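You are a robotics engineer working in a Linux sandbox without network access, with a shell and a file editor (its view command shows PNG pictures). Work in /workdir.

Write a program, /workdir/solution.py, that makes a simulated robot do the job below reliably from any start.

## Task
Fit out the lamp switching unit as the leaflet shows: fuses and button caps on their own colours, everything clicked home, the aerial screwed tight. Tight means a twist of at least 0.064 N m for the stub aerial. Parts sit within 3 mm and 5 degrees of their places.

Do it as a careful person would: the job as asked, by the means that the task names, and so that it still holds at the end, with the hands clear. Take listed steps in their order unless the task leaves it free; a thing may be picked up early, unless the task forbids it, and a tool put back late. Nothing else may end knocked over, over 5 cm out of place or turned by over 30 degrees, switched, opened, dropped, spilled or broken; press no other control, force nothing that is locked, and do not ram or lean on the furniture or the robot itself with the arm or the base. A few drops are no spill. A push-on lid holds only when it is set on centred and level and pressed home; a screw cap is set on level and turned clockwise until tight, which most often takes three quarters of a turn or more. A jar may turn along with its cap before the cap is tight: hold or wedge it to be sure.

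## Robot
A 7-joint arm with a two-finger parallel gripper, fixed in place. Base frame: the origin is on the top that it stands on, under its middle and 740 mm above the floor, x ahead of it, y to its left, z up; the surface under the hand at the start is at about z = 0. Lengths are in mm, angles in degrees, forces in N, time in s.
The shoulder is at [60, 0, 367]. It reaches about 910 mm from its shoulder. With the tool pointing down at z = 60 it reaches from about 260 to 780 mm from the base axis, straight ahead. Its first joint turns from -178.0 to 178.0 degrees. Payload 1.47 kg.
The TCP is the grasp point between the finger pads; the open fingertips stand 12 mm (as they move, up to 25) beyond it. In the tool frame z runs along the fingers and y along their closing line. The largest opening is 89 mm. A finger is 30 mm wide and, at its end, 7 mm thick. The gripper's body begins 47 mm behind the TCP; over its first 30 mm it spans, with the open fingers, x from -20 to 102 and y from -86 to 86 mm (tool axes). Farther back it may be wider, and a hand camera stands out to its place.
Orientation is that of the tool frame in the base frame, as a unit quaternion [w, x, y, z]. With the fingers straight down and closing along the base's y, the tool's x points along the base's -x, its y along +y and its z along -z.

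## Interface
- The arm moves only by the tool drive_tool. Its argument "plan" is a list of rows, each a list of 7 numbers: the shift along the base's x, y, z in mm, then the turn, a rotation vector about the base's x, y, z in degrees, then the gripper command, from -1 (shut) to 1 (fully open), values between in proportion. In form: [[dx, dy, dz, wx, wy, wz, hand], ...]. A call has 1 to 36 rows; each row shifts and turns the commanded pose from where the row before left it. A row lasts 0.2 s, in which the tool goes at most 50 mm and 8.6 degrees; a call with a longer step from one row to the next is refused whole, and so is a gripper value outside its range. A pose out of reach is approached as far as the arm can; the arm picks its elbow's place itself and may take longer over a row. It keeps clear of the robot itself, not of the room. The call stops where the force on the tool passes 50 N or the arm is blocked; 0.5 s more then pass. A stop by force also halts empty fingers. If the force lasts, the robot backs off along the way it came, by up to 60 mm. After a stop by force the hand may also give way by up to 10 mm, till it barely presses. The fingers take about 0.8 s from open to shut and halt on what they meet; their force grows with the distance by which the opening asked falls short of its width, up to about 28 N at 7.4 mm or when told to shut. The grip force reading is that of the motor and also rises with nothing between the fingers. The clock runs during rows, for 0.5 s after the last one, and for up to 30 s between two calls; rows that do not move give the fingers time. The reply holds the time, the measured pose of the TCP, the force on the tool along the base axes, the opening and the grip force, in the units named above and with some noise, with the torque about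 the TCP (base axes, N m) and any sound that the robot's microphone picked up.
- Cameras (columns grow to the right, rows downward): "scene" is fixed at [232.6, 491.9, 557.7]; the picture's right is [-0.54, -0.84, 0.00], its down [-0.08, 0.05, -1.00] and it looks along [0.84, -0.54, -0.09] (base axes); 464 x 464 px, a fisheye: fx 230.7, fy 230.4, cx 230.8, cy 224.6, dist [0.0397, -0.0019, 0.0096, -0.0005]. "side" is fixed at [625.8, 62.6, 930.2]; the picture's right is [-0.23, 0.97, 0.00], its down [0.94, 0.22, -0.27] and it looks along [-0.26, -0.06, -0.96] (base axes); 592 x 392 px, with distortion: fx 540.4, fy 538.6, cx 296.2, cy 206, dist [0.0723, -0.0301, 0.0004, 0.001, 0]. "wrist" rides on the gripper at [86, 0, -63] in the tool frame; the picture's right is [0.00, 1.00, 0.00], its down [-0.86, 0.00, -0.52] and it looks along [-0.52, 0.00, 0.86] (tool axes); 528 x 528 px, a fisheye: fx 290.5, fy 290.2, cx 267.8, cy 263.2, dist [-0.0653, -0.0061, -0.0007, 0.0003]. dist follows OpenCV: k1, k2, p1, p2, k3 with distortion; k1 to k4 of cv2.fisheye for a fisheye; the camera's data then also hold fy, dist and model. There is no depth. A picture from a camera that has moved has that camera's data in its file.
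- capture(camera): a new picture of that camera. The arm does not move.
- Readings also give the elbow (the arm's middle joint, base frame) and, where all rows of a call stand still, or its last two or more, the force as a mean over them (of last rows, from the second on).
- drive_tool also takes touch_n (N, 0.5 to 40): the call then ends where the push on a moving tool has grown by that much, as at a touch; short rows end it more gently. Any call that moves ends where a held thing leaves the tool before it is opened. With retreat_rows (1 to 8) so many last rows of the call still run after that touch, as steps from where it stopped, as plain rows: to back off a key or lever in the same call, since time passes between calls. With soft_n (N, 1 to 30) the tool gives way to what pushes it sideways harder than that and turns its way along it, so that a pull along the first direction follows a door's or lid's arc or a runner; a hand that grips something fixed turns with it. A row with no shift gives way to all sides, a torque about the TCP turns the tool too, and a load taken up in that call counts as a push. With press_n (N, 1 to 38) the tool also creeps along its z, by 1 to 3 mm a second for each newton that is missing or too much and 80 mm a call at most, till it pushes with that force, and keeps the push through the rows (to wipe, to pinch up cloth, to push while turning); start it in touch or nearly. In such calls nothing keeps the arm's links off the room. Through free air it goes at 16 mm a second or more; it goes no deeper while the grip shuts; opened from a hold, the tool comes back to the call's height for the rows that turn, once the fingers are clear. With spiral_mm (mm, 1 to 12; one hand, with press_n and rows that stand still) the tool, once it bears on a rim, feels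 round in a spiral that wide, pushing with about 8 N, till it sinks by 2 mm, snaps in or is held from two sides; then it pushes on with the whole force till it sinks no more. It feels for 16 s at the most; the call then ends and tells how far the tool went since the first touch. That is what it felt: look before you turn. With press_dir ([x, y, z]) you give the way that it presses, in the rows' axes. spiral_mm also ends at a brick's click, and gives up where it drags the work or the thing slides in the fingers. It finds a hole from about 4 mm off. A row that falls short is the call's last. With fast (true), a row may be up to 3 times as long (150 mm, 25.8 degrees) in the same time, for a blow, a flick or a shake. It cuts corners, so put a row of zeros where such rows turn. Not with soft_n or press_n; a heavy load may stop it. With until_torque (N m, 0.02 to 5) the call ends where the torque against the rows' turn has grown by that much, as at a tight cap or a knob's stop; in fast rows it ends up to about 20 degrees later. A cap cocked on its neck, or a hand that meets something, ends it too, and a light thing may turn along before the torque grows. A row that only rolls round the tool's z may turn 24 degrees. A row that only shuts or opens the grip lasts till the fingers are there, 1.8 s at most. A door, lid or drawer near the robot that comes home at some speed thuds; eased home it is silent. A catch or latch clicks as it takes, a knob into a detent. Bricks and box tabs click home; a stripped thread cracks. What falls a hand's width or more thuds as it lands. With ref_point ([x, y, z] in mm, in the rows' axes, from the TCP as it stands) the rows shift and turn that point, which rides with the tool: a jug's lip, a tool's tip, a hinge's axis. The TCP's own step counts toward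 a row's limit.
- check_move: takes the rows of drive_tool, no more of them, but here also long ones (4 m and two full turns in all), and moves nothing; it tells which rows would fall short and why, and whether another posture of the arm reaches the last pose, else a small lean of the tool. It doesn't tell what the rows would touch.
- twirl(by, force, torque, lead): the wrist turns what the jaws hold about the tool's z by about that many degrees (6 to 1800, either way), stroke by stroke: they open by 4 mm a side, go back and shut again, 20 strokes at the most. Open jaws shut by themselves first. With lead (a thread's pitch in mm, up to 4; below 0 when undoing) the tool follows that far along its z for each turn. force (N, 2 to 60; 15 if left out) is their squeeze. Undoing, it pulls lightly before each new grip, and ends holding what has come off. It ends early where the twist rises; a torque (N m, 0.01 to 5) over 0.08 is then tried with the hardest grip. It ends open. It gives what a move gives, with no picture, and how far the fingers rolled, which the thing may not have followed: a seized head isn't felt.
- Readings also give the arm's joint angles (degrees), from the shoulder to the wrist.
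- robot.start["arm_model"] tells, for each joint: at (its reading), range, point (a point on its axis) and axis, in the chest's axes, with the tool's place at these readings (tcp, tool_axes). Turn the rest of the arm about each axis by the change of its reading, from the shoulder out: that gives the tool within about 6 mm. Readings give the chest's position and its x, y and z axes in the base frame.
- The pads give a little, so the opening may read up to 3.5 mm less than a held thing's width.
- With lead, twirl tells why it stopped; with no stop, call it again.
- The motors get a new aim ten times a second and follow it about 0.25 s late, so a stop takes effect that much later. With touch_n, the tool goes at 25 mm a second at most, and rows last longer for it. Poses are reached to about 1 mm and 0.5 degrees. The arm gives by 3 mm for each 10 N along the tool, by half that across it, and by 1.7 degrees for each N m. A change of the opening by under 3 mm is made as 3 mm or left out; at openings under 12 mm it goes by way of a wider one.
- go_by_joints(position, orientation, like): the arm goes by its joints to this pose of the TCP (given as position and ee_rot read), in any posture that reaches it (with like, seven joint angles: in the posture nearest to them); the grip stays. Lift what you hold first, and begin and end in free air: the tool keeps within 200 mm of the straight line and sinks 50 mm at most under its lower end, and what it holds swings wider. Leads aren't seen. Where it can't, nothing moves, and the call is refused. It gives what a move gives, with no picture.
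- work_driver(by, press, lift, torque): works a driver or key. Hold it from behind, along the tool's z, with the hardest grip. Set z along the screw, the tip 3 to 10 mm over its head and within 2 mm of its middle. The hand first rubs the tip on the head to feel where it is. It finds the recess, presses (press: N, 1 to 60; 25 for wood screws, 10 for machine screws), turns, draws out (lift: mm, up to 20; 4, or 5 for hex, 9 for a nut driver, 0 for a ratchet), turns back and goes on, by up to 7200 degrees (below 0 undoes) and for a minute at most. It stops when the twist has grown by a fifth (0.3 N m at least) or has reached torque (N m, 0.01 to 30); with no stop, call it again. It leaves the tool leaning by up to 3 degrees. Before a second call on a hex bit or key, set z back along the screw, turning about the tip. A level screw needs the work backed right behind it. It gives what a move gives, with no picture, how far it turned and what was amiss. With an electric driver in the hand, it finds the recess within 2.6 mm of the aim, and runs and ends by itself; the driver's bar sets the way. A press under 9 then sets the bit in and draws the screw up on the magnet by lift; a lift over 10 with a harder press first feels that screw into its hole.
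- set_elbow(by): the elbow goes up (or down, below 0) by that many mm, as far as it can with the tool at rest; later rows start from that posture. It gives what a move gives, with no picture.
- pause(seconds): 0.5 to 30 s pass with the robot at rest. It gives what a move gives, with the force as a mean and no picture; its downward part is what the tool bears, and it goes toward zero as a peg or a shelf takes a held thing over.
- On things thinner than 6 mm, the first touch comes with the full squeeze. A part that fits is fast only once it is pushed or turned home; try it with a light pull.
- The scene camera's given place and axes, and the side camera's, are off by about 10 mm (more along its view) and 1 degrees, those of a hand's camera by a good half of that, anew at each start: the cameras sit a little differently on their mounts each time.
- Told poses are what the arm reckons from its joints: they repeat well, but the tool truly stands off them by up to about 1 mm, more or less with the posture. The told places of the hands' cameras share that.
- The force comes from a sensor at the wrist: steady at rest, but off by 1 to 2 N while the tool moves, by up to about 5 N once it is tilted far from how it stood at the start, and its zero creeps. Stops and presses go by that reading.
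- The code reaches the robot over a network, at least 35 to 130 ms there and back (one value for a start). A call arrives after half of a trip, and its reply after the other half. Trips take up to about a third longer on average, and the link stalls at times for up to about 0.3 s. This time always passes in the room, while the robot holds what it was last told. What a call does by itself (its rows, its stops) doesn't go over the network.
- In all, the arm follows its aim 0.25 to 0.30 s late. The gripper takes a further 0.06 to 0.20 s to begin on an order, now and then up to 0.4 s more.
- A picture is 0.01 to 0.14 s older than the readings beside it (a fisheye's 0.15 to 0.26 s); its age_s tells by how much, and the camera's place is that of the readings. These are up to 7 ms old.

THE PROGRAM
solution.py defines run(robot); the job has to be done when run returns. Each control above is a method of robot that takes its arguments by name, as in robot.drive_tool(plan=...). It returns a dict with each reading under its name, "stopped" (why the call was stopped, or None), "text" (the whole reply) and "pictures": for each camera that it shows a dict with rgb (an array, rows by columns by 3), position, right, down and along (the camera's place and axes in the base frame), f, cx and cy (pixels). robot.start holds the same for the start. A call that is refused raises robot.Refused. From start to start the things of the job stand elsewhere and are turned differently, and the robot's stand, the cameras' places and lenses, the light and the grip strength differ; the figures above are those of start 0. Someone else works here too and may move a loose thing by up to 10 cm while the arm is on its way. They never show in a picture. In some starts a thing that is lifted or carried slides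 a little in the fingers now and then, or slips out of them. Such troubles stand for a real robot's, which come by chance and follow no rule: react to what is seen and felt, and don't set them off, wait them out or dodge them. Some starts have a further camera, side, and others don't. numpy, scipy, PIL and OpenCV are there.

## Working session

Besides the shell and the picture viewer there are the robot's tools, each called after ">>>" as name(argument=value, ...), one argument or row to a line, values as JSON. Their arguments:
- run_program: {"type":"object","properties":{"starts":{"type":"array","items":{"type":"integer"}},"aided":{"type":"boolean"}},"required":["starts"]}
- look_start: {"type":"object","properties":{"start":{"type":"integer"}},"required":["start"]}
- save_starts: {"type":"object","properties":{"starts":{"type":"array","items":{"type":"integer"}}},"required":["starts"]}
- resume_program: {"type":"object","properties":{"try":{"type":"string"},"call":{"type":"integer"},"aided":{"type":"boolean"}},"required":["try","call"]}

Start 0 reads:
time_s: 0.0
position: [440.7, -141.5, 316.5]
ee_rot: [0.0, 0.0, 1.0, 0.0]
wrist_force: [0.0, 0.0, 0.0]
moment: [0.0, 0.0, 0.0]
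finger_gap: 88.9
gripper_force: 0.0
joint angles: [-59.5, -14.3, 36.8, 130.7, 9.7, 61.2, 151.6]
elbow: [71.1, 43.1, 661.0]
chest position: [-0.0, 0.1, 367.0]
chest axes: [[1.0, -0.0002, 0.0], [0.0002, 1.0, 0.0], [0.0, 0.0, 1.0]]
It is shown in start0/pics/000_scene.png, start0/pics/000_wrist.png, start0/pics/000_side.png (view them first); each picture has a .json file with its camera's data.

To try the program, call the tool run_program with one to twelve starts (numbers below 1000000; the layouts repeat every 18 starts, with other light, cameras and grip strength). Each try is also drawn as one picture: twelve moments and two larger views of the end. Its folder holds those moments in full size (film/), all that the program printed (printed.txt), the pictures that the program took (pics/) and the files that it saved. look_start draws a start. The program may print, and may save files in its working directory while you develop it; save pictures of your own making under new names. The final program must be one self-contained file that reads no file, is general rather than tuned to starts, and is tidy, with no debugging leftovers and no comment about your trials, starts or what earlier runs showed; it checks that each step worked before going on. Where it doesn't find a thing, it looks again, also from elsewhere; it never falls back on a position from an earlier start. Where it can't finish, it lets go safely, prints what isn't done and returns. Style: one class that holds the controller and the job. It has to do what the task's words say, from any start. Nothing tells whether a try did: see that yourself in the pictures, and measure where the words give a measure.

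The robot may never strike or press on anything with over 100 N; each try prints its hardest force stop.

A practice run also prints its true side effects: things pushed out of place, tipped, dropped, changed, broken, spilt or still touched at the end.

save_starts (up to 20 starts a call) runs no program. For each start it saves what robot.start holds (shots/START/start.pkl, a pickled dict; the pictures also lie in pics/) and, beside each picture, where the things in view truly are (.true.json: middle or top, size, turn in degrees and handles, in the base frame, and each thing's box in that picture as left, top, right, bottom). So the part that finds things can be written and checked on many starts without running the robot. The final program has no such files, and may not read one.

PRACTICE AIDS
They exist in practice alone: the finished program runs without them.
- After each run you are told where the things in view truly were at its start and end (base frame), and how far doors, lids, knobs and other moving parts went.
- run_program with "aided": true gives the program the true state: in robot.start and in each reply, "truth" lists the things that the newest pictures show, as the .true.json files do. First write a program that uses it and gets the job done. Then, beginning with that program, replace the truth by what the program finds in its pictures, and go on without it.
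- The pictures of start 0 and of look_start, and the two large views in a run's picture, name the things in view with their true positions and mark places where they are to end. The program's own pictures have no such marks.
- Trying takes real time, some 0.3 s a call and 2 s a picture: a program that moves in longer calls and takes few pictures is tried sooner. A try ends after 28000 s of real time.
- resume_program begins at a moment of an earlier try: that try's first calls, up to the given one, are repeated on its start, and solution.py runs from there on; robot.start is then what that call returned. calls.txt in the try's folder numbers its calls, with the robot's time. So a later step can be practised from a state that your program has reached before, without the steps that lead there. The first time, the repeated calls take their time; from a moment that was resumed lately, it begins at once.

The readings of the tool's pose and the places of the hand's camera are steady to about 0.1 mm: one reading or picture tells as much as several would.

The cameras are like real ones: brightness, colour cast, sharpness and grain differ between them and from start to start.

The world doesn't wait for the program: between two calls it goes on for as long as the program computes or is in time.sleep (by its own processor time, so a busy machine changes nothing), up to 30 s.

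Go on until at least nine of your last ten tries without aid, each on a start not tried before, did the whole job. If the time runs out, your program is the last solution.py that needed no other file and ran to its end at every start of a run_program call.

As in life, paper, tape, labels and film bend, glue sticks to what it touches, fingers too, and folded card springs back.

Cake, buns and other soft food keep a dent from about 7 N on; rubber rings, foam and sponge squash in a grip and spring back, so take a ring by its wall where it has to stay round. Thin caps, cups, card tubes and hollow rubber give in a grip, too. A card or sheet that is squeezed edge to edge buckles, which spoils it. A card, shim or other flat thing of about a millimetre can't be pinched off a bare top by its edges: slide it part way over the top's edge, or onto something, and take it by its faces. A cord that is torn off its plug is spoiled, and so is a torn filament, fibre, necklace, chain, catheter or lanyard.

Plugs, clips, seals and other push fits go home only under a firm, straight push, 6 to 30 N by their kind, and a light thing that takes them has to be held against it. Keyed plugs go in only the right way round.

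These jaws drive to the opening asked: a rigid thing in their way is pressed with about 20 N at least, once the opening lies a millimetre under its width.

```bash
cd /workdir; ls -laR . | head -50; for f in start0/pics/*.json; do echo $f; cat $f; echo; done; nproc; free -g; python3 -c "import cv2, numpy, scipy; print(cv2.__version__, numpy.__version__, scipy.__version__)"; pip list 2>/dev/null
```

```text
.:
total 16
drwxr-xr-x  4 agent agent 4096 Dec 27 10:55 .
drwxr-xr-x 22 root  root  4096 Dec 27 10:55 ..
drwxr-xr-x  2 agent agent 4096 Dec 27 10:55 pics
drwxr-xr-x  3 agent agent 4096 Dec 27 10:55 start0

./pics:
total 8
drwxr-xr-x 2 agent agent 4096 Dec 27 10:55 .
drwxr-xr-x 4 agent agent 4096 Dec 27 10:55 ..

./start0:
total 12
drwxr-xr-x 3 agent agent 4096 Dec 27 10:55 .
drwxr-xr-x 4 agent agent 4096 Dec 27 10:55 ..
drwxr-xr-x 2 agent agent 4096 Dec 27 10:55 pics

./start0/pics:
total 1028
drwxr-xr-x 2 agent agent   4096 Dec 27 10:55 .
drwxr-xr-x 3 agent agent   4096 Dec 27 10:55 ..
-rw-r--r-- 1 agent agent    272 Jan  1  1970 000_scene.json
-rw-r--r-- 1 agent agent 333835 Jan  1  1970 000_scene.png
-rw-r--r-- 1 agent agent    268 Jan  1  1970 000_side.json
-rw-r--r-- 1 agent agent 336899 Jan  1  1970 000_side.png
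-rw-r--r-- 1 agent agent    273 Jan  1  1970 000_wrist.json
-rw-r--r-- 1 agent agent 355734 Jan  1  1970 000_wrist.png
start0/pics/000_scene.json
{"position": [232.6, 491.9, 557.7], "right": [-0.543, -0.8397, 0.0], "down": [-0.0767, 0.0496, -0.9958], "along": [0.8362, -0.5407, -0.0913], "f": 230.7, "cx": 230.8, "cy": 224.6, "fy": 230.4, "dist": [0.0397, -0.0019, 0.0096, -0.0005], "model": "fisheye", "age_s": 0.227}
start0/pics/000_side.json
{"position": [625.8, 62.6, 930.2], "right": [-0.231, 0.973, 0.0], "down": [0.938, 0.2227, -0.2657], "along": [-0.2585, -0.0614, -0.9641], "f": 540.4, "cx": 296.2, "cy": 206.0, "fy": 538.6, "dist": [0.0723, -0.0301, 0.0004, 0.001, 0], "model": "radial", "age_s": 0.096}
start0/pics/000_wrist.json
{"position": [354.3, -141.6, 379.4], "right": [-0.0001, 1.0, -0.0006], "down": [0.8556, 0.0004, 0.5175], "along": [0.5175, -0.0005, -0.8556], "f": 290.5, "cx": 267.8, "cy": 263.2, "fy": 290.2, "dist": [-0.0653, -0.0061, -0.0007, 0.0003], "model": "fisheye", "age_s": 0.223}
2
               total        used        free      shared  buff/cache   available
Mem:               3           0           3           0           0           3
Swap:              0           0           0
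4.12.0 2.3.5 1.16.1
```

View /workdir/start0/pics/000_scene.png

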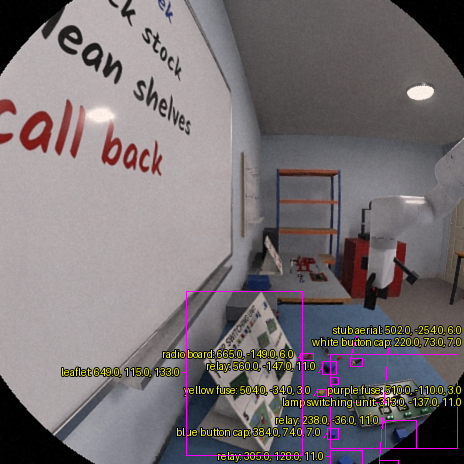

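View /workdir/start0/pics/000_wrist.png

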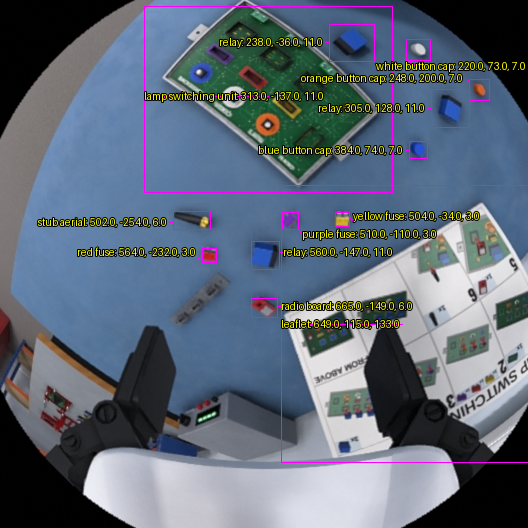

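View /workdir/start0/pics/000_side.png

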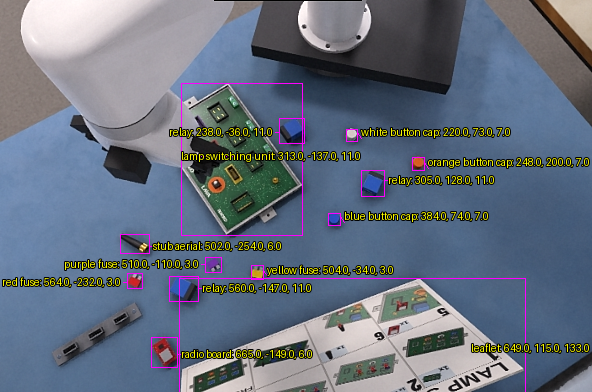

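>>> save_starts(
  starts=[0,1,2,3,4,5,6,7,8,9,10,11,12,13,14,15,16,17],
)

```text
shots/0: start.pkl, pics/000_scene.true.json, pics/000_wrist.true.json, pics/000_side.true.json
shots/1: start.pkl, pics/000_scene.true.json, pics/000_wrist.true.json, pics/000_side.true.json
shots/2: start.pkl, pics/000_scene.true.json, pics/000_wrist.true.json, pics/000_side.true.json
shots/3: start.pkl, pics/000_scene.true.json, pics/000_wrist.true.json, pics/000_side.true.json
shots/4: start.pkl, pics/000_scene.true.json, pics/000_wrist.true.json, pics/000_side.true.json
shots/5: start.pkl, pics/000_scene.true.json, pics/000_wrist.true.json, pics/000_side.true.json
shots/6: start.pkl, pics/000_scene.true.json, pics/000_wrist.true.json, pics/000_side.true.json
shots/7: start.pkl, pics/000_scene.true.json, pics/000_wrist.true.json, pics/000_side.true.json
shots/8: start.pkl, pics/000_scene.true.json, pics/000_wrist.true.json, pics/000_side.true.json
shots/9: start.pkl, pics/000_scene.true.json, pics/000_wrist.true.json, pics/000_side.true.json
shots/10: start.pkl, pics/000_scene.true.json, pics/000_wrist.true.json, pics/000_side.true.json
shots/11: start.pkl, pics/000_scene.true.json, pics/000_wrist.true.json, pics/000_side.true.json
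shots/12: start.pkl, pics/000_scene.true.json, pics/000_wrist.true.json, pics/000_side.true.json
shots/13: start.pkl, pics/000_scene.true.json, pics/000_wrist.true.json, pics/000_side.true.json
shots/14: start.pkl, pics/000_scene.true.json, pics/000_wrist.true.json, pics/000_side.true.json
shots/15: start.pkl, pics/000_scene.true.json, pics/000_wrist.true.json, pics/000_side.true.json
shots/16: start.pkl, pics/000_scene.true.json, pics/000_wrist.true.json, pics/000_side.true.json
shots/17: start.pkl, pics/000_scene.true.json, pics/000_wrist.true.json, pics/000_side.true.json
```

```bash
cd /workdir; ls -la shots/0 shots/0/pics; cat shots/0/pics/000_wrist.true.json; echo; python3 -c "
import pickle
d=pickle.load(open('shots/0/start.pkl','rb'))
for k,v in d.items():
    if k=='pictures':
        for c,p in v.items():
            print(c,{a:(b.shape if hasattr(b,'shape') else b) for a,b in p.items()})
    else: print(k,':',v)
"
```

```text
shots/0:
total 2144
drwxr-xr-x  3 agent agent    4096 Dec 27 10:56 .
drwxr-xr-x 20 agent agent    4096 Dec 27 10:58 ..
drwxr-xr-x  2 agent agent    4096 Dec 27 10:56 pics
-rw-r--r--  1 agent agent 2181800 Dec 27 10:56 start.pkl

shots/0/pics:
total 1040
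drwxr-xr-x 2 agent agent   4096 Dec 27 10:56 .
drwxr-xr-x 3 agent agent   4096 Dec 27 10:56 ..
-rw-r--r-- 1 agent agent    272 Jan  1  1970 000_scene.json
-rw-r--r-- 1 agent agent 339578 Jan  1  1970 000_scene.png
-rw-r--r-- 1 agent agent   2126 Jan  1  1970 000_scene.true.json
-rw-r--r-- 1 agent agent    268 Jan  1  1970 000_side.json
-rw-r--r-- 1 agent agent 334236 Jan  1  1970 000_side.png
-rw-r--r-- 1 agent agent   2183 Jan  1  1970 000_side.true.json
-rw-r--r-- 1 agent agent    273 Jan  1  1970 000_wrist.json
-rw-r--r-- 1 agent agent 355385 Jan  1  1970 000_wrist.png
-rw-r--r-- 1 agent agent   2176 Jan  1  1970 000_wrist.true.json
{"time_s": 0.0, "things": [{"name": "lamp switching unit", "centre": [313.0, -137.0, 11.0], "size": [280.0, 160.0, 22.0], "yaw": 47.0, "tilt": 0, "foot_top_z": [0.0, 22.0], "box": [144, 6, 392, 192]}, {"name": "relay", "centre": [238.0, -36.0, 11.0], "size": [28.0, 21.0, 35.0], "yaw": -134.0, "tilt": 90, "foot_top_z": [0.0, 21.0], "box": [329, 24, 374, 61]}, {"name": "relay", "centre": [305.0, 128.0, 11.0], "size": [28.0, 21.0, 35.0], "yaw": 77.0, "tilt": 90, "foot_top_z": [0.0, 21.0], "box": [431, 89, 469, 127]}, {"name": "relay", "centre": [560.0, -147.0, 11.0], "size": [28.0, 21.0, 35.0], "yaw": -13.0, "tilt": 90, "foot_top_z": [0.0, 21.0], "box": [251, 241, 279, 269]}, {"name": "purple fuse", "centre": [510.0, -110.0, 3.0], "size": [19.0, 5.0, 20.0], "yaw": -44.0, "tilt": 90, "foot_top_z": [0.0, 5.0], "box": [282, 212, 298, 229]}, {"name": "red fuse", "centre": [564.0, -232.0, 3.0], "size": [19.0, 5.0, 20.0], "yaw": 79.0, "tilt": 90, "foot_top_z": [0.0, 5.0], "box": [202, 248, 216, 262]}, {"name": "yellow fuse", "centre": [504.0, -34.0, 3.0], "size": [19.0, 5.0, 20.0], "yaw": 89.0, "tilt": 90, "foot_top_z": [0.0, 5.0], "box": [335, 212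, 349, 226]}, {"name": "blue button cap", "centre": [384.0, 74.0, 7.0], "size": [20.0, 20.0, 13.0], "yaw": 19.0, "tilt": 0, "foot_top_z": [0.0, 13.0], "box": [409, 141, 427, 158]}, {"name": "white button cap", "centre": [220.0, 73.0, 7.0], "size": [20.0, 20.0, 13.0], "yaw": -3.0, "tilt": 0, "foot_top_z": [0.0, 13.0], "box": [406, 39, 430, 60]}, {"name": "orange button cap", "centre": [248.0, 200.0, 7.0], "size": [20.0, 20.0, 13.0], "yaw": -37.0, "tilt": 0, "foot_top_z": [0.0, 13.0], "box": [469, 79, 489, 100]}, {"name": "radio board", "centre": [665.0, -149.0, 6.0], "size": [24.0, 40.0, 12.0], "yaw": -42.0, "tilt": 0, "foot_top_z": [0.0, 12.0], "box": [251, 298, 277, 317]}, {"name": "stub aerial", "centre": [502.0, -254.0, 6.0], "size": [14.0, 14.0, 54.0], "yaw": -106.0, "tilt": 94, "foot_top_z": [-3.0, 15.0], "box": [173, 211, 210, 229]}, {"name": "leaflet", "centre": [649.0, 115.0, 133.0], "size": [420.0, 193.0, 265.0], "yaw": -57.0, "tilt": 0, "foot_top_z": [0.0, 265.0], "box": [281, 185, 561, 462]}]}
stopped : None
text : time_s: 0.0
position: [440.7, -141.5, 316.5]
ee_rot: [0.0, 0.0, 1.0, 0.0]
wrist_force: [0.0, 0.0, 0.0]
moment: [0.0, 0.0, 0.0]
finger_gap: 88.9
gripper_force: 0.0
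joint angles: [-59.5, -14.3, 36.8, 130.7, 9.7, 61.2, 151.6]
elbow: [71.1, 43.1, 661.0]
chest position: [-0.0, 0.1, 367.0]
chest axes: [[1.0, -0.0002, 0.0], [0.0002, 1.0, 0.0], [0.0, 0.0, 1.0]]
time_s : 0.0
position : [440.7, -141.5, 316.5]
ee_rot : [0.0, 0.0, 1.0, 0.0]
wrist_force : [0.0, 0.0, 0.0]
moment : [0.0, 0.0, 0.0]
finger_gap : 88.9
gripper_force : 0.0
joint angles : [-59.5, -14.3, 36.8, 130.7, 9.7, 61.2, 151.6]
elbow : [71.1, 43.1, 661.0]
chest position : [-0.0, 0.1, 367.0]
chest axes : [[1.0, -0.0002, 0.0], [0.0002, 1.0, 0.0], [0.0, 0.0, 1.0]]
scene {'position': (3,), 'right': (3,), 'down': (3,), 'along': (3,), 'f': 230.7, 'cx': 230.8, 'cy': 224.6, 'fy': 230.4, 'dist': (4,), 'model': 'fisheye', 'age_s': 0.227, 'rgb': (464, 464, 3)}
wrist {'position': (3,), 'right': (3,), 'down': (3,), 'along': (3,), 'f': 290.5, 'cx': 267.8, 'cy': 263.2, 'fy': 290.2, 'dist': (4,), 'model': 'fisheye', 'age_s': 0.223, 'rgb': (528, 528, 3)}
side {'position': (3,), 'right': (3,), 'down': (3,), 'along': (3,), 'f': 540.4, 'cx': 296.2, 'cy': 206.0, 'fy': 538.6, 'dist': (5,), 'model': 'radial', 'age_s': 0.096, 'rgb': (392, 592, 3)}
arm_model : {'at': [-59.53, -14.3, 36.76, 130.68, 9.68, 61.22, 151.62], 'range': [[-175.0, 175.0], [-116.0, 118.0], [-175.0, 175.0], [-3.0, 181.0], [-175.0, 175.0], [-95.0, 178.0], [-175.0, 175.0]], 'point': [[60.0, 0.0, 0.0], [60.0, 0.0, 0.0], [23.3, 62.4, 284.0], [71.0, 43.2, 294.3], [373.8, -105.3, 196.3], [373.8, -105.3, 196.3], [440.7, -141.4, 99.3]], 'axis': [[0.0, 0.0, 1.0], [0.8619, 0.5071, 0.0], [-0.1253, 0.2129, 0.969], [0.3965, 0.9061, -0.1479], [0.7713, -0.4161, -0.4816], [0.4745, 0.8802, -0.0005], [-0.0003, -0.0004, -1.0]], 'slides': [False, False, False, False, False, False, False], 'tcp': [440.6, -141.4, -50.5], 'tool_axes': [[-1.0, -0.0009, 0.0003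], [-0.0009, 1.0, -0.0004], [-0.0003, -0.0004, -1.0]]}
```

```bash
cd /workdir; python3 -c "
import pickle,json
for s in range(18):
    d=pickle.load(open(f'shots/{s}/start.pkl','rb'))
    print(s,d['position'],d['ee_rot'],d['finger_gap'],{c:(p['rgb'].shape,p['f'],p.get('model')) for c,p in d['pictures'].items()})
    T={}
    for c in d['pictures']:
        t=json.load(open(f'shots/{s}/pics/000_{c}.true.json'))
        print('   ',c,len(t))
"
```

```text
0 [440.7, -141.5, 316.5] [0.0, 0.0, 1.0, 0.0] 88.9 {'scene': ((464, 464, 3), 230.7, 'fisheye'), 'wrist': ((528, 528, 3), 290.5, 'fisheye'), 'side': ((392, 592, 3), 540.4, 'radial')}
    scene 2
    wrist 2
    side 2
1 [349.7, -317.4, 329.5] [0.0, -0.001, 1.0, 0.0] 88.8 {'scene': ((464, 464, 3), 230.7, 'fisheye'), 'wrist': ((528, 528, 3), 290.5, 'fisheye'), 'side': ((392, 592, 3), 425.7, 'radial')}
    scene 2
    wrist 2
    side 2
2 [196.5, -439.6, 286.6] [-0.001, -0.001, 1.0, 0.0] 88.8 {'scene': ((464, 464, 3), 230.7, 'fisheye'), 'wrist': ((528, 528, 3), 290.5, 'fisheye'), 'side': ((392, 592, 3), 503.7, 'radial')}
    scene 2
    wrist 2
    side 2
3 [294.9, -221.9, 273.0] [0.0, 0.0, 1.0, 0.0] 88.8 {'scene': ((464, 464, 3), 230.7, 'fisheye'), 'wrist': ((528, 528, 3), 290.5, 'fisheye'), 'side': ((392, 592, 3), 515.4, 'radial')}
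    scene 2
    wrist 2
    side 2
4 [207.2, -433.1, 344.4] [0.0, 0.0, 1.0, 0.0] 88.8 {'scene': ((464, 464, 3), 230.7, 'fisheye'), 'wrist': ((528, 528, 3), 290.5, 'fisheye'), 'side': ((392, 592, 3), 527.4, 'radial')}
    scene 2
    wrist 2
    side 2
5 [48.4, -481.2, 275.0] [0.0, 0.0, 1.0, 0.0] 88.8 {'scene': ((464, 464, 3), 230.7, 'fisheye'), 'wrist': ((528, 528, 3), 290.5, 'fisheye'), 'side': ((392, 592, 3), 411.0, 'radial')}
    scene 2
    wrist 2
    side 2
6 [432.4, -165.0, 333.2] [0.0, -0.001, 1.0, -0.001] 89.0 {'scene': ((464, 464, 3), 230.7, 'fisheye'), 'wrist': ((528, 528, 3), 290.5, 'fisheye'), 'side': ((392, 592, 3), 446.5, 'radial')}
    scene 2
    wrist 2
    side 2
7 [308.7, -334.0, 333.8] [0.0, 0.002, 1.0, 0.001] 88.7 {'scene': ((464, 464, 3), 230.7, 'fisheye'), 'wrist': ((528, 528, 3), 290.5, 'fisheye'), 'side': ((392, 592, 3), 474.9, 'radial')}
    scene 2
    wrist 2
    side 2
8 [382.6, -272.2, 258.5] [0.0, 0.0, 1.0, 0.0] 88.8 {'scene': ((464, 464, 3), 230.7, 'fisheye'), 'wrist': ((528, 528, 3), 290.5, 'fisheye'), 'side': ((392, 592, 3), 523.6, 'radial')}
    scene 2
    wrist 2
    side 2
9 [431.2, 253.4, 344.6] [0.0, 0.0, 1.0, 0.0] 88.8 {'scene': ((464, 464, 3), 230.7, 'fisheye'), 'wrist': ((528, 528, 3), 290.5, 'fisheye'), 'side': ((392, 592, 3), 403.8, 'radial')}
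    scene 2
    wrist 2
    side 2
10 [312.9, -332.4, 283.9] [0.0, 0.0, 1.0, -0.001] 88.8 {'scene': ((464, 464, 3), 230.7, 'fisheye'), 'wrist': ((528, 528, 3), 290.5, 'fisheye'), 'side': ((392, 592, 3), 540.4, 'radial')}
    scene 2
    wrist 2
    side 2
11 [455.4, 85.9, 310.5] [-0.001, 0.0, 1.0, 0.0] 88.8 {'scene': ((464, 464, 3), 230.7, 'fisheye'), 'wrist': ((528, 528, 3), 290.5, 'fisheye'), 'side': ((392, 592, 3), 505.2, 'radial')}
    scene 2
    wrist 2
    side 2
12 [80.7, -462.3, 270.2] [0.0, 0.0, 1.0, 0.0] 88.8 {'scene': ((464, 464, 3), 230.7, 'fisheye'), 'wrist': ((528, 528, 3), 290.5, 'fisheye'), 'side': ((392, 592, 3), 433.5, 'radial')}
    scene 2
    wrist 2
    side 2
13 [122.4, -339.4, 302.8] [0.0, 0.0, 1.0, 0.0] 88.7 {'scene': ((464, 464, 3), 230.7, 'fisheye'), 'wrist': ((528, 528, 3), 290.5, 'fisheye'), 'side': ((392, 592, 3), 406.9, 'radial')}
    scene 2
    wrist 2
    side 2
14 [452.9, 95.0, 338.1] [-0.001, 0.0, 1.0, 0.0] 88.9 {'scene': ((464, 464, 3), 230.7, 'fisheye'), 'wrist': ((528, 528, 3), 290.5, 'fisheye'), 'side': ((392, 592, 3), 491.1, 'radial')}
    scene 2
    wrist 2
    side 2
15 [439.8, -144.4, 288.9] [0.001, 0.0, 1.0, 0.0] 88.8 {'scene': ((464, 464, 3), 230.7, 'fisheye'), 'wrist': ((528, 528, 3), 290.5, 'fisheye'), 'side': ((392, 592, 3), 510.9, 'radial')}
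    scene 2
    wrist 2
    side 2
16 [154.0, -383.1, 305.6] [0.0, 0.0, 1.0, 0.0] 88.9 {'scene': ((464, 464, 3), 230.7, 'fisheye'), 'wrist': ((528, 528, 3), 290.5, 'fisheye'), 'side': ((392, 592, 3), 482.6, 'radial')}
    scene 2
    wrist 2
    side 2
17 [224.9, -291.8, 283.1] [0.0, 0.0, 1.0, 0.0] 88.7 {'scene': ((464, 464, 3), 230.7, 'fisheye'), 'wrist': ((528, 528, 3), 290.5, 'fisheye'), 'side': ((392, 592, 3), 353.7, 'radial')}
    scene 2
    wrist 2
    side 2
```

```bash
cd /workdir; mkdir -p tmp; cat > tools.py <<'E'
import numpy as np, cv2, json, pickle
from PIL import Image
def sheet(ims, cols, out, labels=None):
    h=max(i.shape[0] for i in ims); w=max(i.shape[1] for i in ims)
    rows=(len(ims)+cols-1)//cols
    S=np.zeros((rows*h,cols*w,3),np.uint8)
    for k,i in enumerate(ims):
        if i.ndim==2: i=np.dstack([i]*3)
        i=np.ascontiguousarray(i.astype(np.uint8))
        if labels: cv2.putText(i,str(labels[k]),(4,16),0,0.55,(255,255,0),1,cv2.LINE_AA)
        S[k//cols*h:k//cols*h+i.shape[0],k%cols*w:k%cols*w+i.shape[1]]=i
    Image.fromarray(S).save(out)
def rd(p): return np.array(Image.open(p).convert('RGB'))
def things(s):
    T={}
    import glob
    for f in glob.glob(f'/workdir/shots/{s}/pics/*.true.json'):
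        for t in json.load(open(f))['things']:
            T[(t['name'],tuple(t['centre']))]=t
    return list(T.values())
E
python3 -c "
from tools import *
sheet([rd(f'shots/{s}/pics/000_side.png') for s in range(9)],3,'tmp/a.png',list(range(9)))
sheet([rd(f'shots/{s}/pics/000_side.png') for s in range(9,18)],3,'tmp/b.png',list(range(9,18)))
for s in range(18):
    print(s,'; '.join(f\"{t['name']} {[int(x) for x in t['centre']]} y{t['yaw']:.0f} t{t['tilt']}\"+(str([int(x) for x in t['size']]) if t['name'] in ('leaflet',) or 'unit' in t['name'] or 'aerial' in t['name'] else '') for t in things(s)))
"
```

```text
0 lamp switching unit [313, -137, 11] y47 t0[280, 160, 22]; relay [238, -36, 11] y-134 t90; relay [305, 128, 11] y77 t90; relay [560, -147, 11] y-13 t90; purple fuse [510, -110, 3] y-44 t90; red fuse [564, -232, 3] y79 t90; yellow fuse [504, -34, 3] y89 t90; blue button cap [384, 74, 7] y19 t0; white button cap [220, 73, 7] y-3 t0; orange button cap [248, 200, 7] y-37 t0; radio board [665, -149, 6] y-42 t0; stub aerial [502, -254, 6] y-106 t94[14, 14, 54]; leaflet [649, 115, 133] y-57 t0[420, 193, 265]
1 lamp switching unit [550, 65, 11] y0 t0[280, 160, 22]; relay [344, 25, 11] y-98 t90; relay [346, 93, 11] y166 t90; relay [260, -65, 11] y-159 t90; purple fuse [771, -35, 3] y-155 t90; red fuse [570, 171, 3] y-91 t90; yellow fuse [783, -222, 3] y-170 t90; blue button cap [515, -82, 7] y-30 t0; white button cap [690, -46, 7] y143 t0; orange button cap [425, -140, 7] y115 t0; radio board [748, 165, 6] y5 t0; stub aerial [847, 147, 6] y-172 t94[14, 14, 54]
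2 lamp switching unit [352, -267, 11] y-130 t0[280, 160, 22]; relay [354, 97, 11] y-40 t90; relay [274, -98, 11] y-170 t90; relay [219, -4, 11] y35 t90; purple fuse [510, -366, 3] y26 t90; red fuse [484, -305, 3] y18 t90; yellow fuse [696, -337, 3] y80 t90; blue button cap [160, -145, 7] y170 t0; white button cap [295, 18, 7] y59 t0; orange button cap [343, -19, 7] y-120 t0; radio board [516, -482, 6] y-84 t0; stub aerial [572, -304, 6] y152 t94[14, 14, 54]
3 lamp switching unit [437, -227, 11] y-48 t0[280, 160, 22]; relay [117, -167, 11] y-58 t90; relay [214, -14, 11] y-133 t90; relay [213, -180, 11] y-15 t90; purple fuse [707, -506, 3] y104 t90; red fuse [648, -331, 3] y-62 t90; yellow fuse [475, -453, 3] y58 t90; blue button cap [337, 57, 7] y153 t0; white button cap [282, -261, 7] y69 t0; orange button cap [280, -44, 7] y-72 t0; radio board [487, -587, 6] y5 t0; stub aerial [607, -359, 6] y-32 t94[14, 14, 54]; leaflet [653, -112, 133] y-43 t0[420, 193, 265]
4 lamp switching unit [275, -316, 11] y-136 t0[280, 160, 22]; relay [351, -27, 11] y-30 t90; relay [389, -175, 11] y-126 t90; relay [330, 130, 11] y-69 t90; purple fuse [547, -501, 3] y-142 t90; red fuse [460, -159, 3] y5 t90; yellow fuse [334, -436, 3] y-88 t90; blue button cap [309, -66, 7] y-143 t0; white button cap [218, -12, 7] y-72 t0; orange button cap [199, -137, 7] y84 t0; radio board [559, -594, 6] y107 t0; stub aerial [426, -373, 6] y-171 t94[14, 14, 54]
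5 lamp switching unit [235, -391, 11] y-90 t0[280, 160, 22]; relay [276, -215, 11] y9 t90; relay [186, 6, 11] y-116 t90; relay [17, -352, 11] y-87 t90; purple fuse [126, -645, 3] y136 t90; red fuse [248, -684, 5] y26 t96; yellow fuse [73, -466, 3] y-144 t90; blue button cap [75, -302, 7] y-6 t0; white button cap [99, -372, 7] y-23 t0; orange button cap [195, -111, 7] y-173 t0; radio board [152, -580, 6] y146 t0; stub aerial [147, -712, 6] y104 t94[14, 14, 54]
6 lamp switching unit [366, -435, 11] y136 t0[280, 160, 22]; relay [268, -189, 11] y166 t90; relay [547, -306, 11] y-35 t90; relay [323, -115, 11] y-24 t90; purple fuse [508, -605, 3] y-144 t90; red fuse [786, -304, 3] y-74 t90; yellow fuse [526, -177, 3] y18 t90; blue button cap [416, -211, 7] y121 t0; white button cap [401, -13, 7] y2 t0; orange button cap [501, -216, 7] y-111 t0; radio board [649, -333, 6] y-109 t0; stub aerial [615, -441, 6] y-49 t94[14, 14, 54]; leaflet [668, -61, 133] y-44 t0[420, 193, 265]
7 lamp switching unit [442, -335, 11] y44 t0[280, 160, 22]; relay [317, -279, 11] y-55 t90; relay [203, 13, 11] y-98 t90; relay [260, -199, 11] y168 t90; purple fuse [638, -542, 3] y-180 t90; red fuse [725, -441, 5] y79 t90; yellow fuse [692, -328, 3] y99 t90; blue button cap [417, -152, 7] y-118 t0; white button cap [534, 33, 7] y39 t0; orange button cap [332, -76, 7] y9 t0; radio board [656, -300, 6] y-47 t0; stub aerial [732, -379, 6] y-27 t94[14, 14, 54]
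8 lamp switching unit [428, -272, 11] y-46 t0[280, 160, 22]; relay [256, -63, 11] y-68 t90; relay [239, 2, 11] y-1 t90; relay [274, -137, 11] y138 t90; purple fuse [490, -471, 3] y-90 t90; red fuse [527, -209, 3] y-180 t90; yellow fuse [520, -650, 3] y173 t90; blue button cap [330, -72, 7] y56 t0; white button cap [177, -216, 7] y68 t0; orange button cap [220, -162, 7] y29 t0; radio board [542, -529, 6] y-136 t0; stub aerial [682, -369, 6] y117 t94[14, 14, 54]; leaflet [643, -126, 133] y-48 t0[420, 193, 265]
9 lamp switching unit [529, -240, 11] y-45 t0[280, 160, 22]; relay [471, -44, 11] y-151 t90; relay [417, -89, 11] y-35 t90; relay [274, -21, 11] y-5 t90; purple fuse [499, -484, 3] y5 t90; red fuse [711, -408, 6] y11 t98; yellow fuse [621, -140, 3] y-53 t90; blue button cap [312, -131, 7] y-141 t0; white button cap [406, -346, 7] y-4 t0; orange button cap [282, 69, 7] y-148 t0; radio board [576, -552, 6] y-97 t0; stub aerial [784, -352, 6] y-70 t94[14, 14, 54]
10 lamp switching unit [470, -166, 11] y-45 t0[280, 160, 22]; relay [217, 100, 11] y-27 t90; relay [390, 51, 11] y-151 t90; relay [314, 75, 11] y139 t90; purple fuse [493, -340, 3] y-137 t90; red fuse [643, -177, 3] y64 t90; yellow fuse [734, -269, 3] y20 t90; blue button cap [332, -47, 7] y41 t0; white button cap [267, -66, 7] y127 t0; orange button cap [304, -153, 7] y-125 t0; radio board [555, -470, 6] y89 t0; stub aerial [654, -272, 6] y-157 t94[14, 14, 54]
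11 lamp switching unit [371, -153, 11] y46 t0[280, 160, 22]; relay [294, -47, 11] y-58 t90; relay [316, 14, 11] y29 t90; relay [526, -46, 11] y77 t90; purple fuse [600, -255, 3] y169 t90; red fuse [762, -192, 3] y-52 t90; yellow fuse [491, -225, 3] y-55 t90; blue button cap [598, -120, 7] y40 t0; white button cap [569, -158, 7] y-89 t0; orange button cap [305, 179, 7] y93 t0; radio board [556, -431, 6] y23 t0; stub aerial [518, -301, 6] y-80 t94[14, 14, 54]; leaflet [600, 109, 133] y-44 t0[420, 193, 265]
12 lamp switching unit [354, -257, 11] y-47 t0[280, 160, 22]; relay [218, -37, 11] y18 t90; relay [161, -256, 11] y73 t90; relay [296, -57, 11] y-101 t90; purple fuse [506, -498, 3] y110 t90; red fuse [253, -327, 3] y7 t90; yellow fuse [459, -560, 3] y49 t90; blue button cap [446, -427, 7] y46 t0; white button cap [252, 0, 7] y-6 t0; orange button cap [78, -336, 7] y124 t0; radio board [187, -357, 6] y-57 t0; stub aerial [365, -551, 6] y53 t94[14, 14, 54]
13 lamp switching unit [289, -340, 11] y72 t0[280, 160, 22]; relay [374, -142, 11] y51 t90; relay [111, -195, 11] y56 t90; relay [204, -137, 11] y-34 t90; purple fuse [472, -241, 3] y174 t90; red fuse [569, -407, 6] y-76 t103; yellow fuse [633, -526, 3] y153 t90; blue button cap [280, -22, 7] y-38 t0; white button cap [360, -84, 7] y-32 t0; orange button cap [286, -112, 7] y45 t0; radio board [497, -475, 6] y98 t0; stub aerial [724, -257, 6] y-117 t94[14, 14, 54]
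14 lamp switching unit [391, 194, 11] y-137 t0[280, 160, 22]; relay [678, 324, 11] y-116 t90; relay [333, 437, 11] y-83 t90; relay [589, 257, 11] y95 t90; purple fuse [202, 214, 3] y140 t90; red fuse [153, 0, 3] y-159 t90; yellow fuse [364, -134, 3] y-38 t90; blue button cap [575, 355, 7] y50 t0; white button cap [369, 377, 7] y43 t0; orange button cap [664, 442, 7] y149 t0; radio board [293, -25, 6] y-51 t0; stub aerial [397, 16, 6] y59 t94[14, 14, 54]; leaflet [600, -1, 133] y-126 t0[420, 193, 265]
15 lamp switching unit [402, -197, 11] y104 t0[280, 160, 22]; relay [196, 106, 11] y57 t90; relay [377, 167, 11] y-98 t90; relay [358, 33, 11] y-140 t90; purple fuse [596, -378, 3] y-179 t90; red fuse [575, -480, 3] y90 t90; yellow fuse [646, -514, 3] y146 t90; blue button cap [288, 66, 7] y-130 t0; white button cap [188, 30, 7] y-103 t0; orange button cap [264, 100, 7] y-93 t0; radio board [464, -462, 6] y-11 t0; stub aerial [671, -254, 6] y-146 t94[14, 14, 54]; leaflet [672, 18, 133] y-54 t0[420, 193, 265]
16 lamp switching unit [506, -272, 11] y-45 t0[280, 160, 22]; relay [410, -116, 11] y-16 t90; relay [441, 44, 11] y44 t90; relay [379, -350, 11] y-32 t90; purple fuse [491, -542, 3] y105 t90; red fuse [635, -446, 3] y-170 t90; yellow fuse [490, -476, 3] y-59 t90; blue button cap [323, -2, 7] y45 t0; white button cap [362, -417, 7] y139 t0; orange button cap [260, -40, 7] y119 t0; radio board [520, -612, 6] y-1 t0; stub aerial [564, -453, 6] y79 t94[14, 14, 54]
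17 lamp switching unit [472, -314, 11] y55 t0[280, 160, 22]; relay [497, -43, 11] y34 t90; relay [394, -150, 11] y21 t90; relay [421, 30, 11] y160 t90; purple fuse [760, -439, 3] y88 t90; red fuse [649, -459, 3] y41 t90; yellow fuse [645, -366, 3] y164 t90; blue button cap [279, -133, 7] y-19 t0; white button cap [430, -91, 7] y-33 t0; orange button cap [358, 134, 7] y-44 t0; radio board [603, -157, 6] y-99 t0; stub aerial [671, -199, 6] y38 t94[14, 14, 54]
```

View /workdir/tmp/a.png

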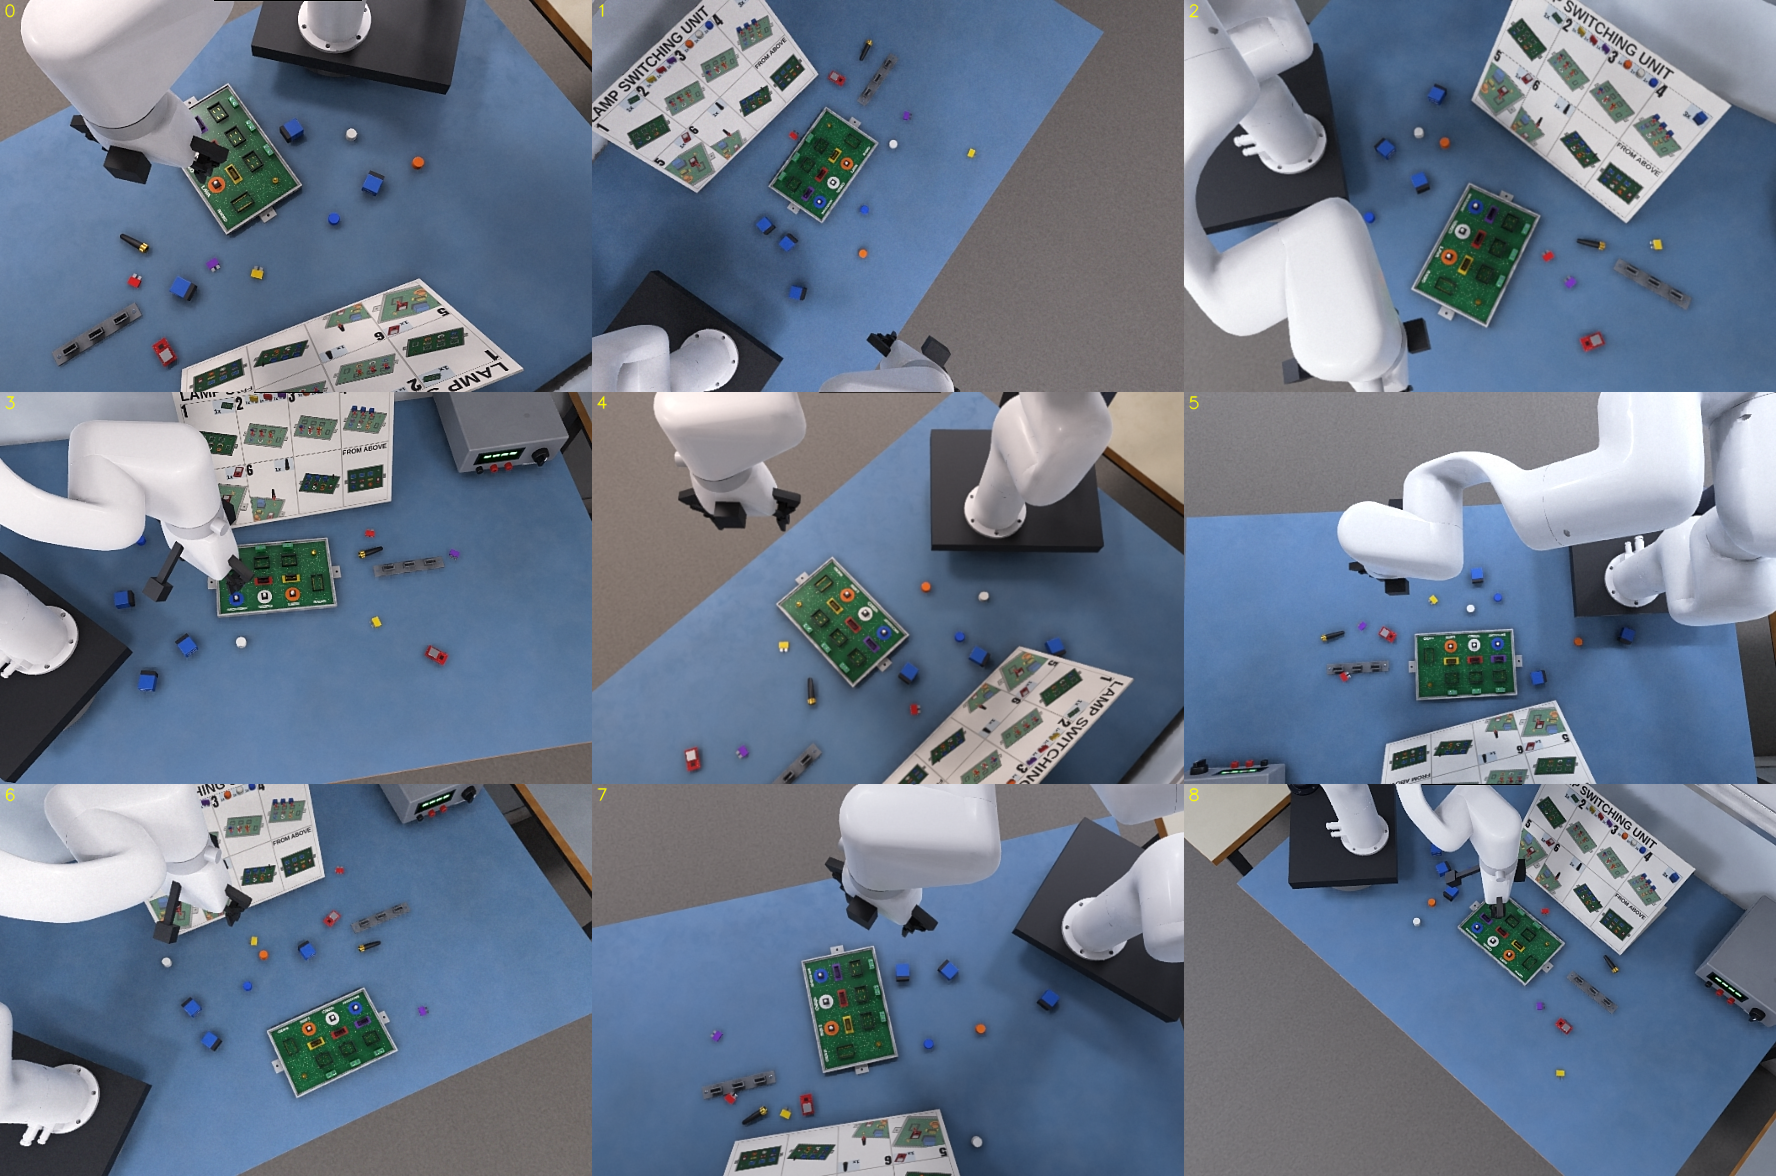

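View /workdir/tmp/b.png

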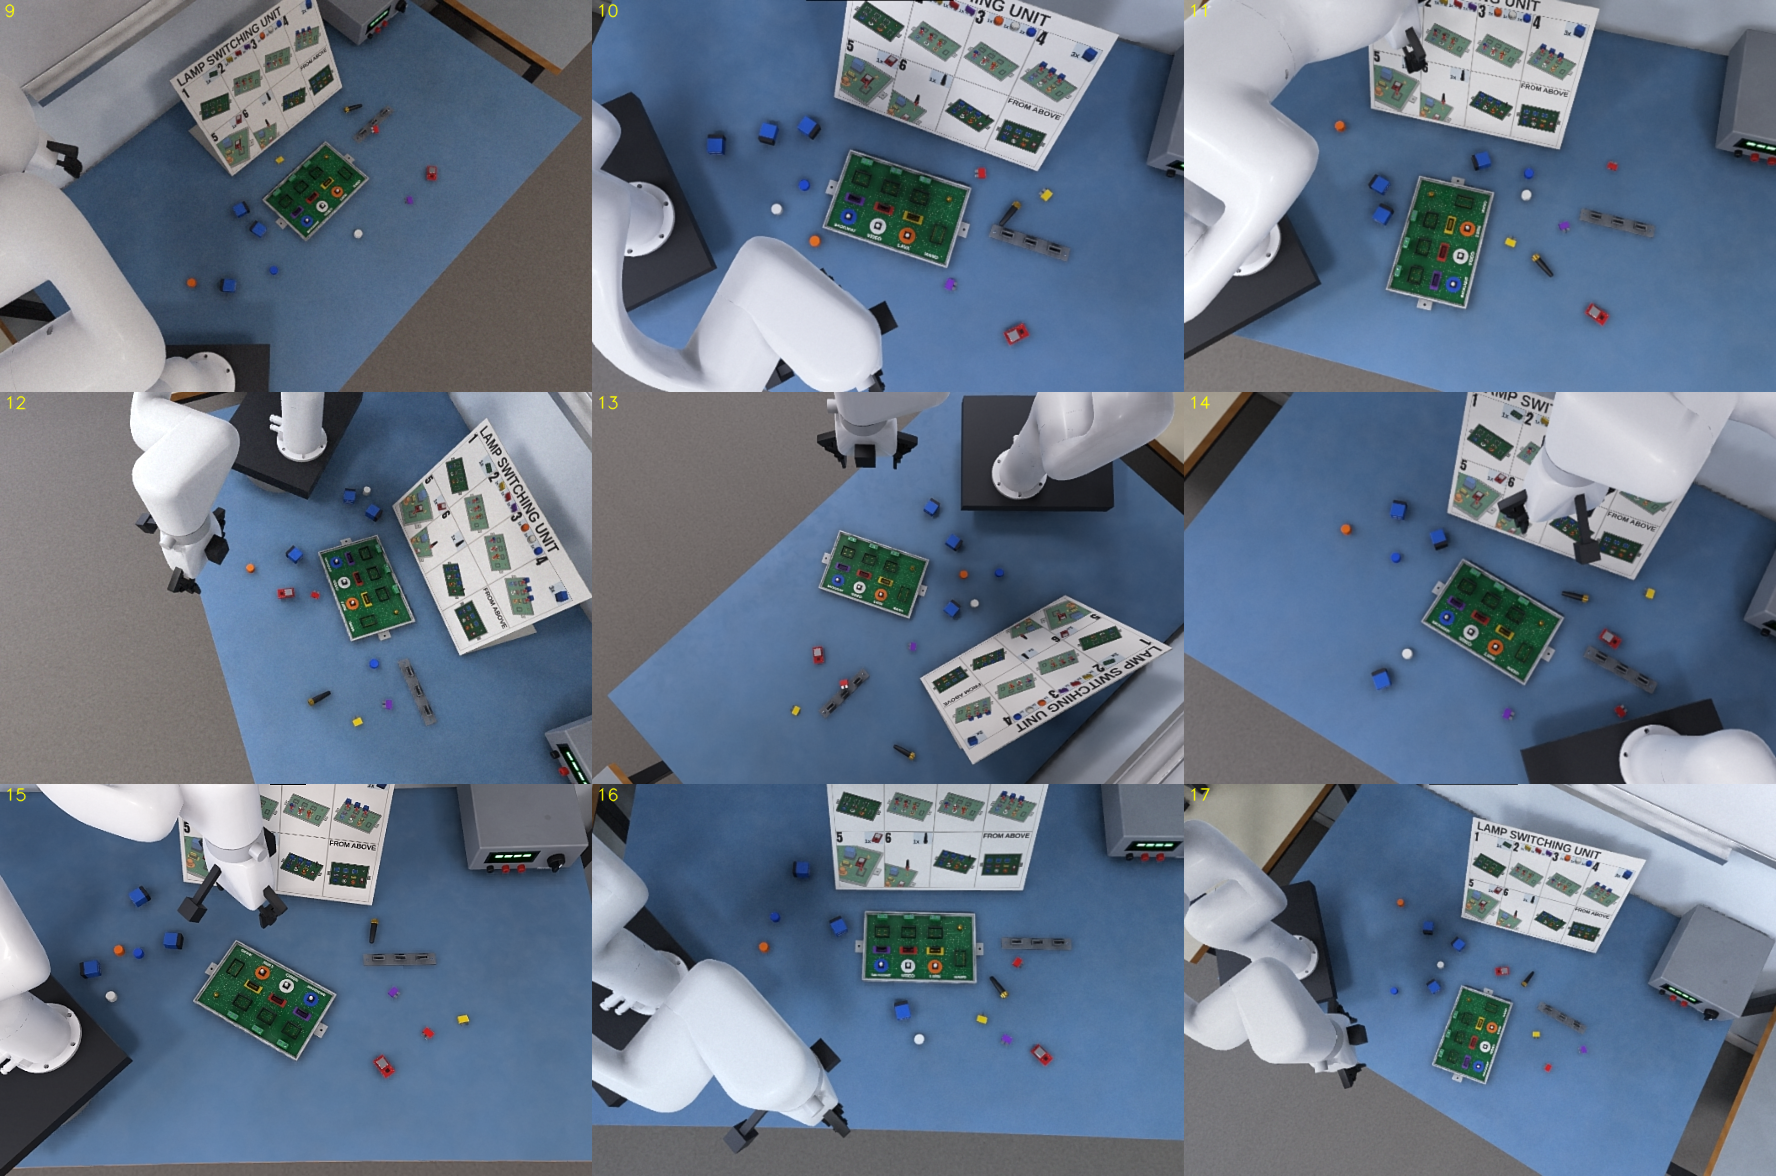

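```bash
cd /workdir; cat > solution.py <<'E'
import numpy as np, time
from scipy.spatial.transform import Rotation as Ro
from PIL import Image
def q2R(q): return Ro.from_quat([q[1],q[2],q[3],q[0]]).as_matrix()
def R2q(R):
    q=Ro.from_matrix(R).as_quat(); return [float(q[3]),float(q[0]),float(q[1]),float(q[2])]
CP=np.array([86,0,-63.]); CA=np.array([-0.5175,0,0.8556])
def Rz(a): return Ro.from_euler('z',a,degrees=True).as_matrix()
def Ry(a): return Ro.from_euler('y',a,degrees=True).as_matrix()
R0=np.diag([-1.,1,-1])
class C:
    def __init__(s,r):
        s.r=r; s.last=r.start; s.p=np.array(r.start['position']); s.R=q2R(r.start['ee_rot']); s.h=1
    def go(s,p,R,h=None):
        if h is not None: s.h=h
        while True:
            d=np.array(p)-s.p; w=Ro.from_matrix(R@s.R.T).as_rotvec(degrees=True)
            n=int(max(1,np.ceil(np.linalg.norm(d)/45),np.ceil(np.linalg.norm(w)/8)))
            k=min(n,35)
            t=time.time()
            o=s.r.drive_tool(plan=[[*(d/n),*(w/n),s.h]]*k+[[0]*6+[s.h]])
            s.p=s.p+d*k/n; s.R=Ro.from_rotvec(w*k/n,degrees=True).as_matrix()@s.R
            print('go',np.round(s.p,1),round(time.time()-t,2),list(o.get('pictures',{}).keys()),o['text'].replace('\n',' | '))
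            if k==n: break
        s.last=o
    def look(s,target,dist,yaw,pitch=0):
        R=Rz(yaw)@Ry(pitch)@R0
        p=np.array(target)-R@(CP+CA*dist)
        s.go(p,R)
        t=time.time()
        o=s.r.capture(camera='wrist'); print('cap',time.time()-t, o['text'])
def run(robot):
    c=C(robot)
    T=robot.start['truth']
    print(T)
    T=T['things'] if isinstance(T,dict) else T
    g=lambda n:[t for t in T if n in t['name']]
    L=g('leaflet')[0]; U=g('unit')[0]
    yaw=L['yaw']+90
    ux=Rz(L['yaw'])@np.array([1,0,0.])
    for off in (-110,0,110):
        c.look(np.array(L['centre'])+ux*off,260,yaw,-25)
    c.go([400,-100,300],R0)
    c.look(U['centre'],230,-43,20)
    ux=Rz(U['yaw'])@np.array([1,0,0.]);uy=Rz(U['yaw'])@np.array([0,1,0.])
    for off in (-70,0,70):
        c.look(np.array(U['centre'])+ux*off,150,-43,0)
E
```

```text
(no output)
```

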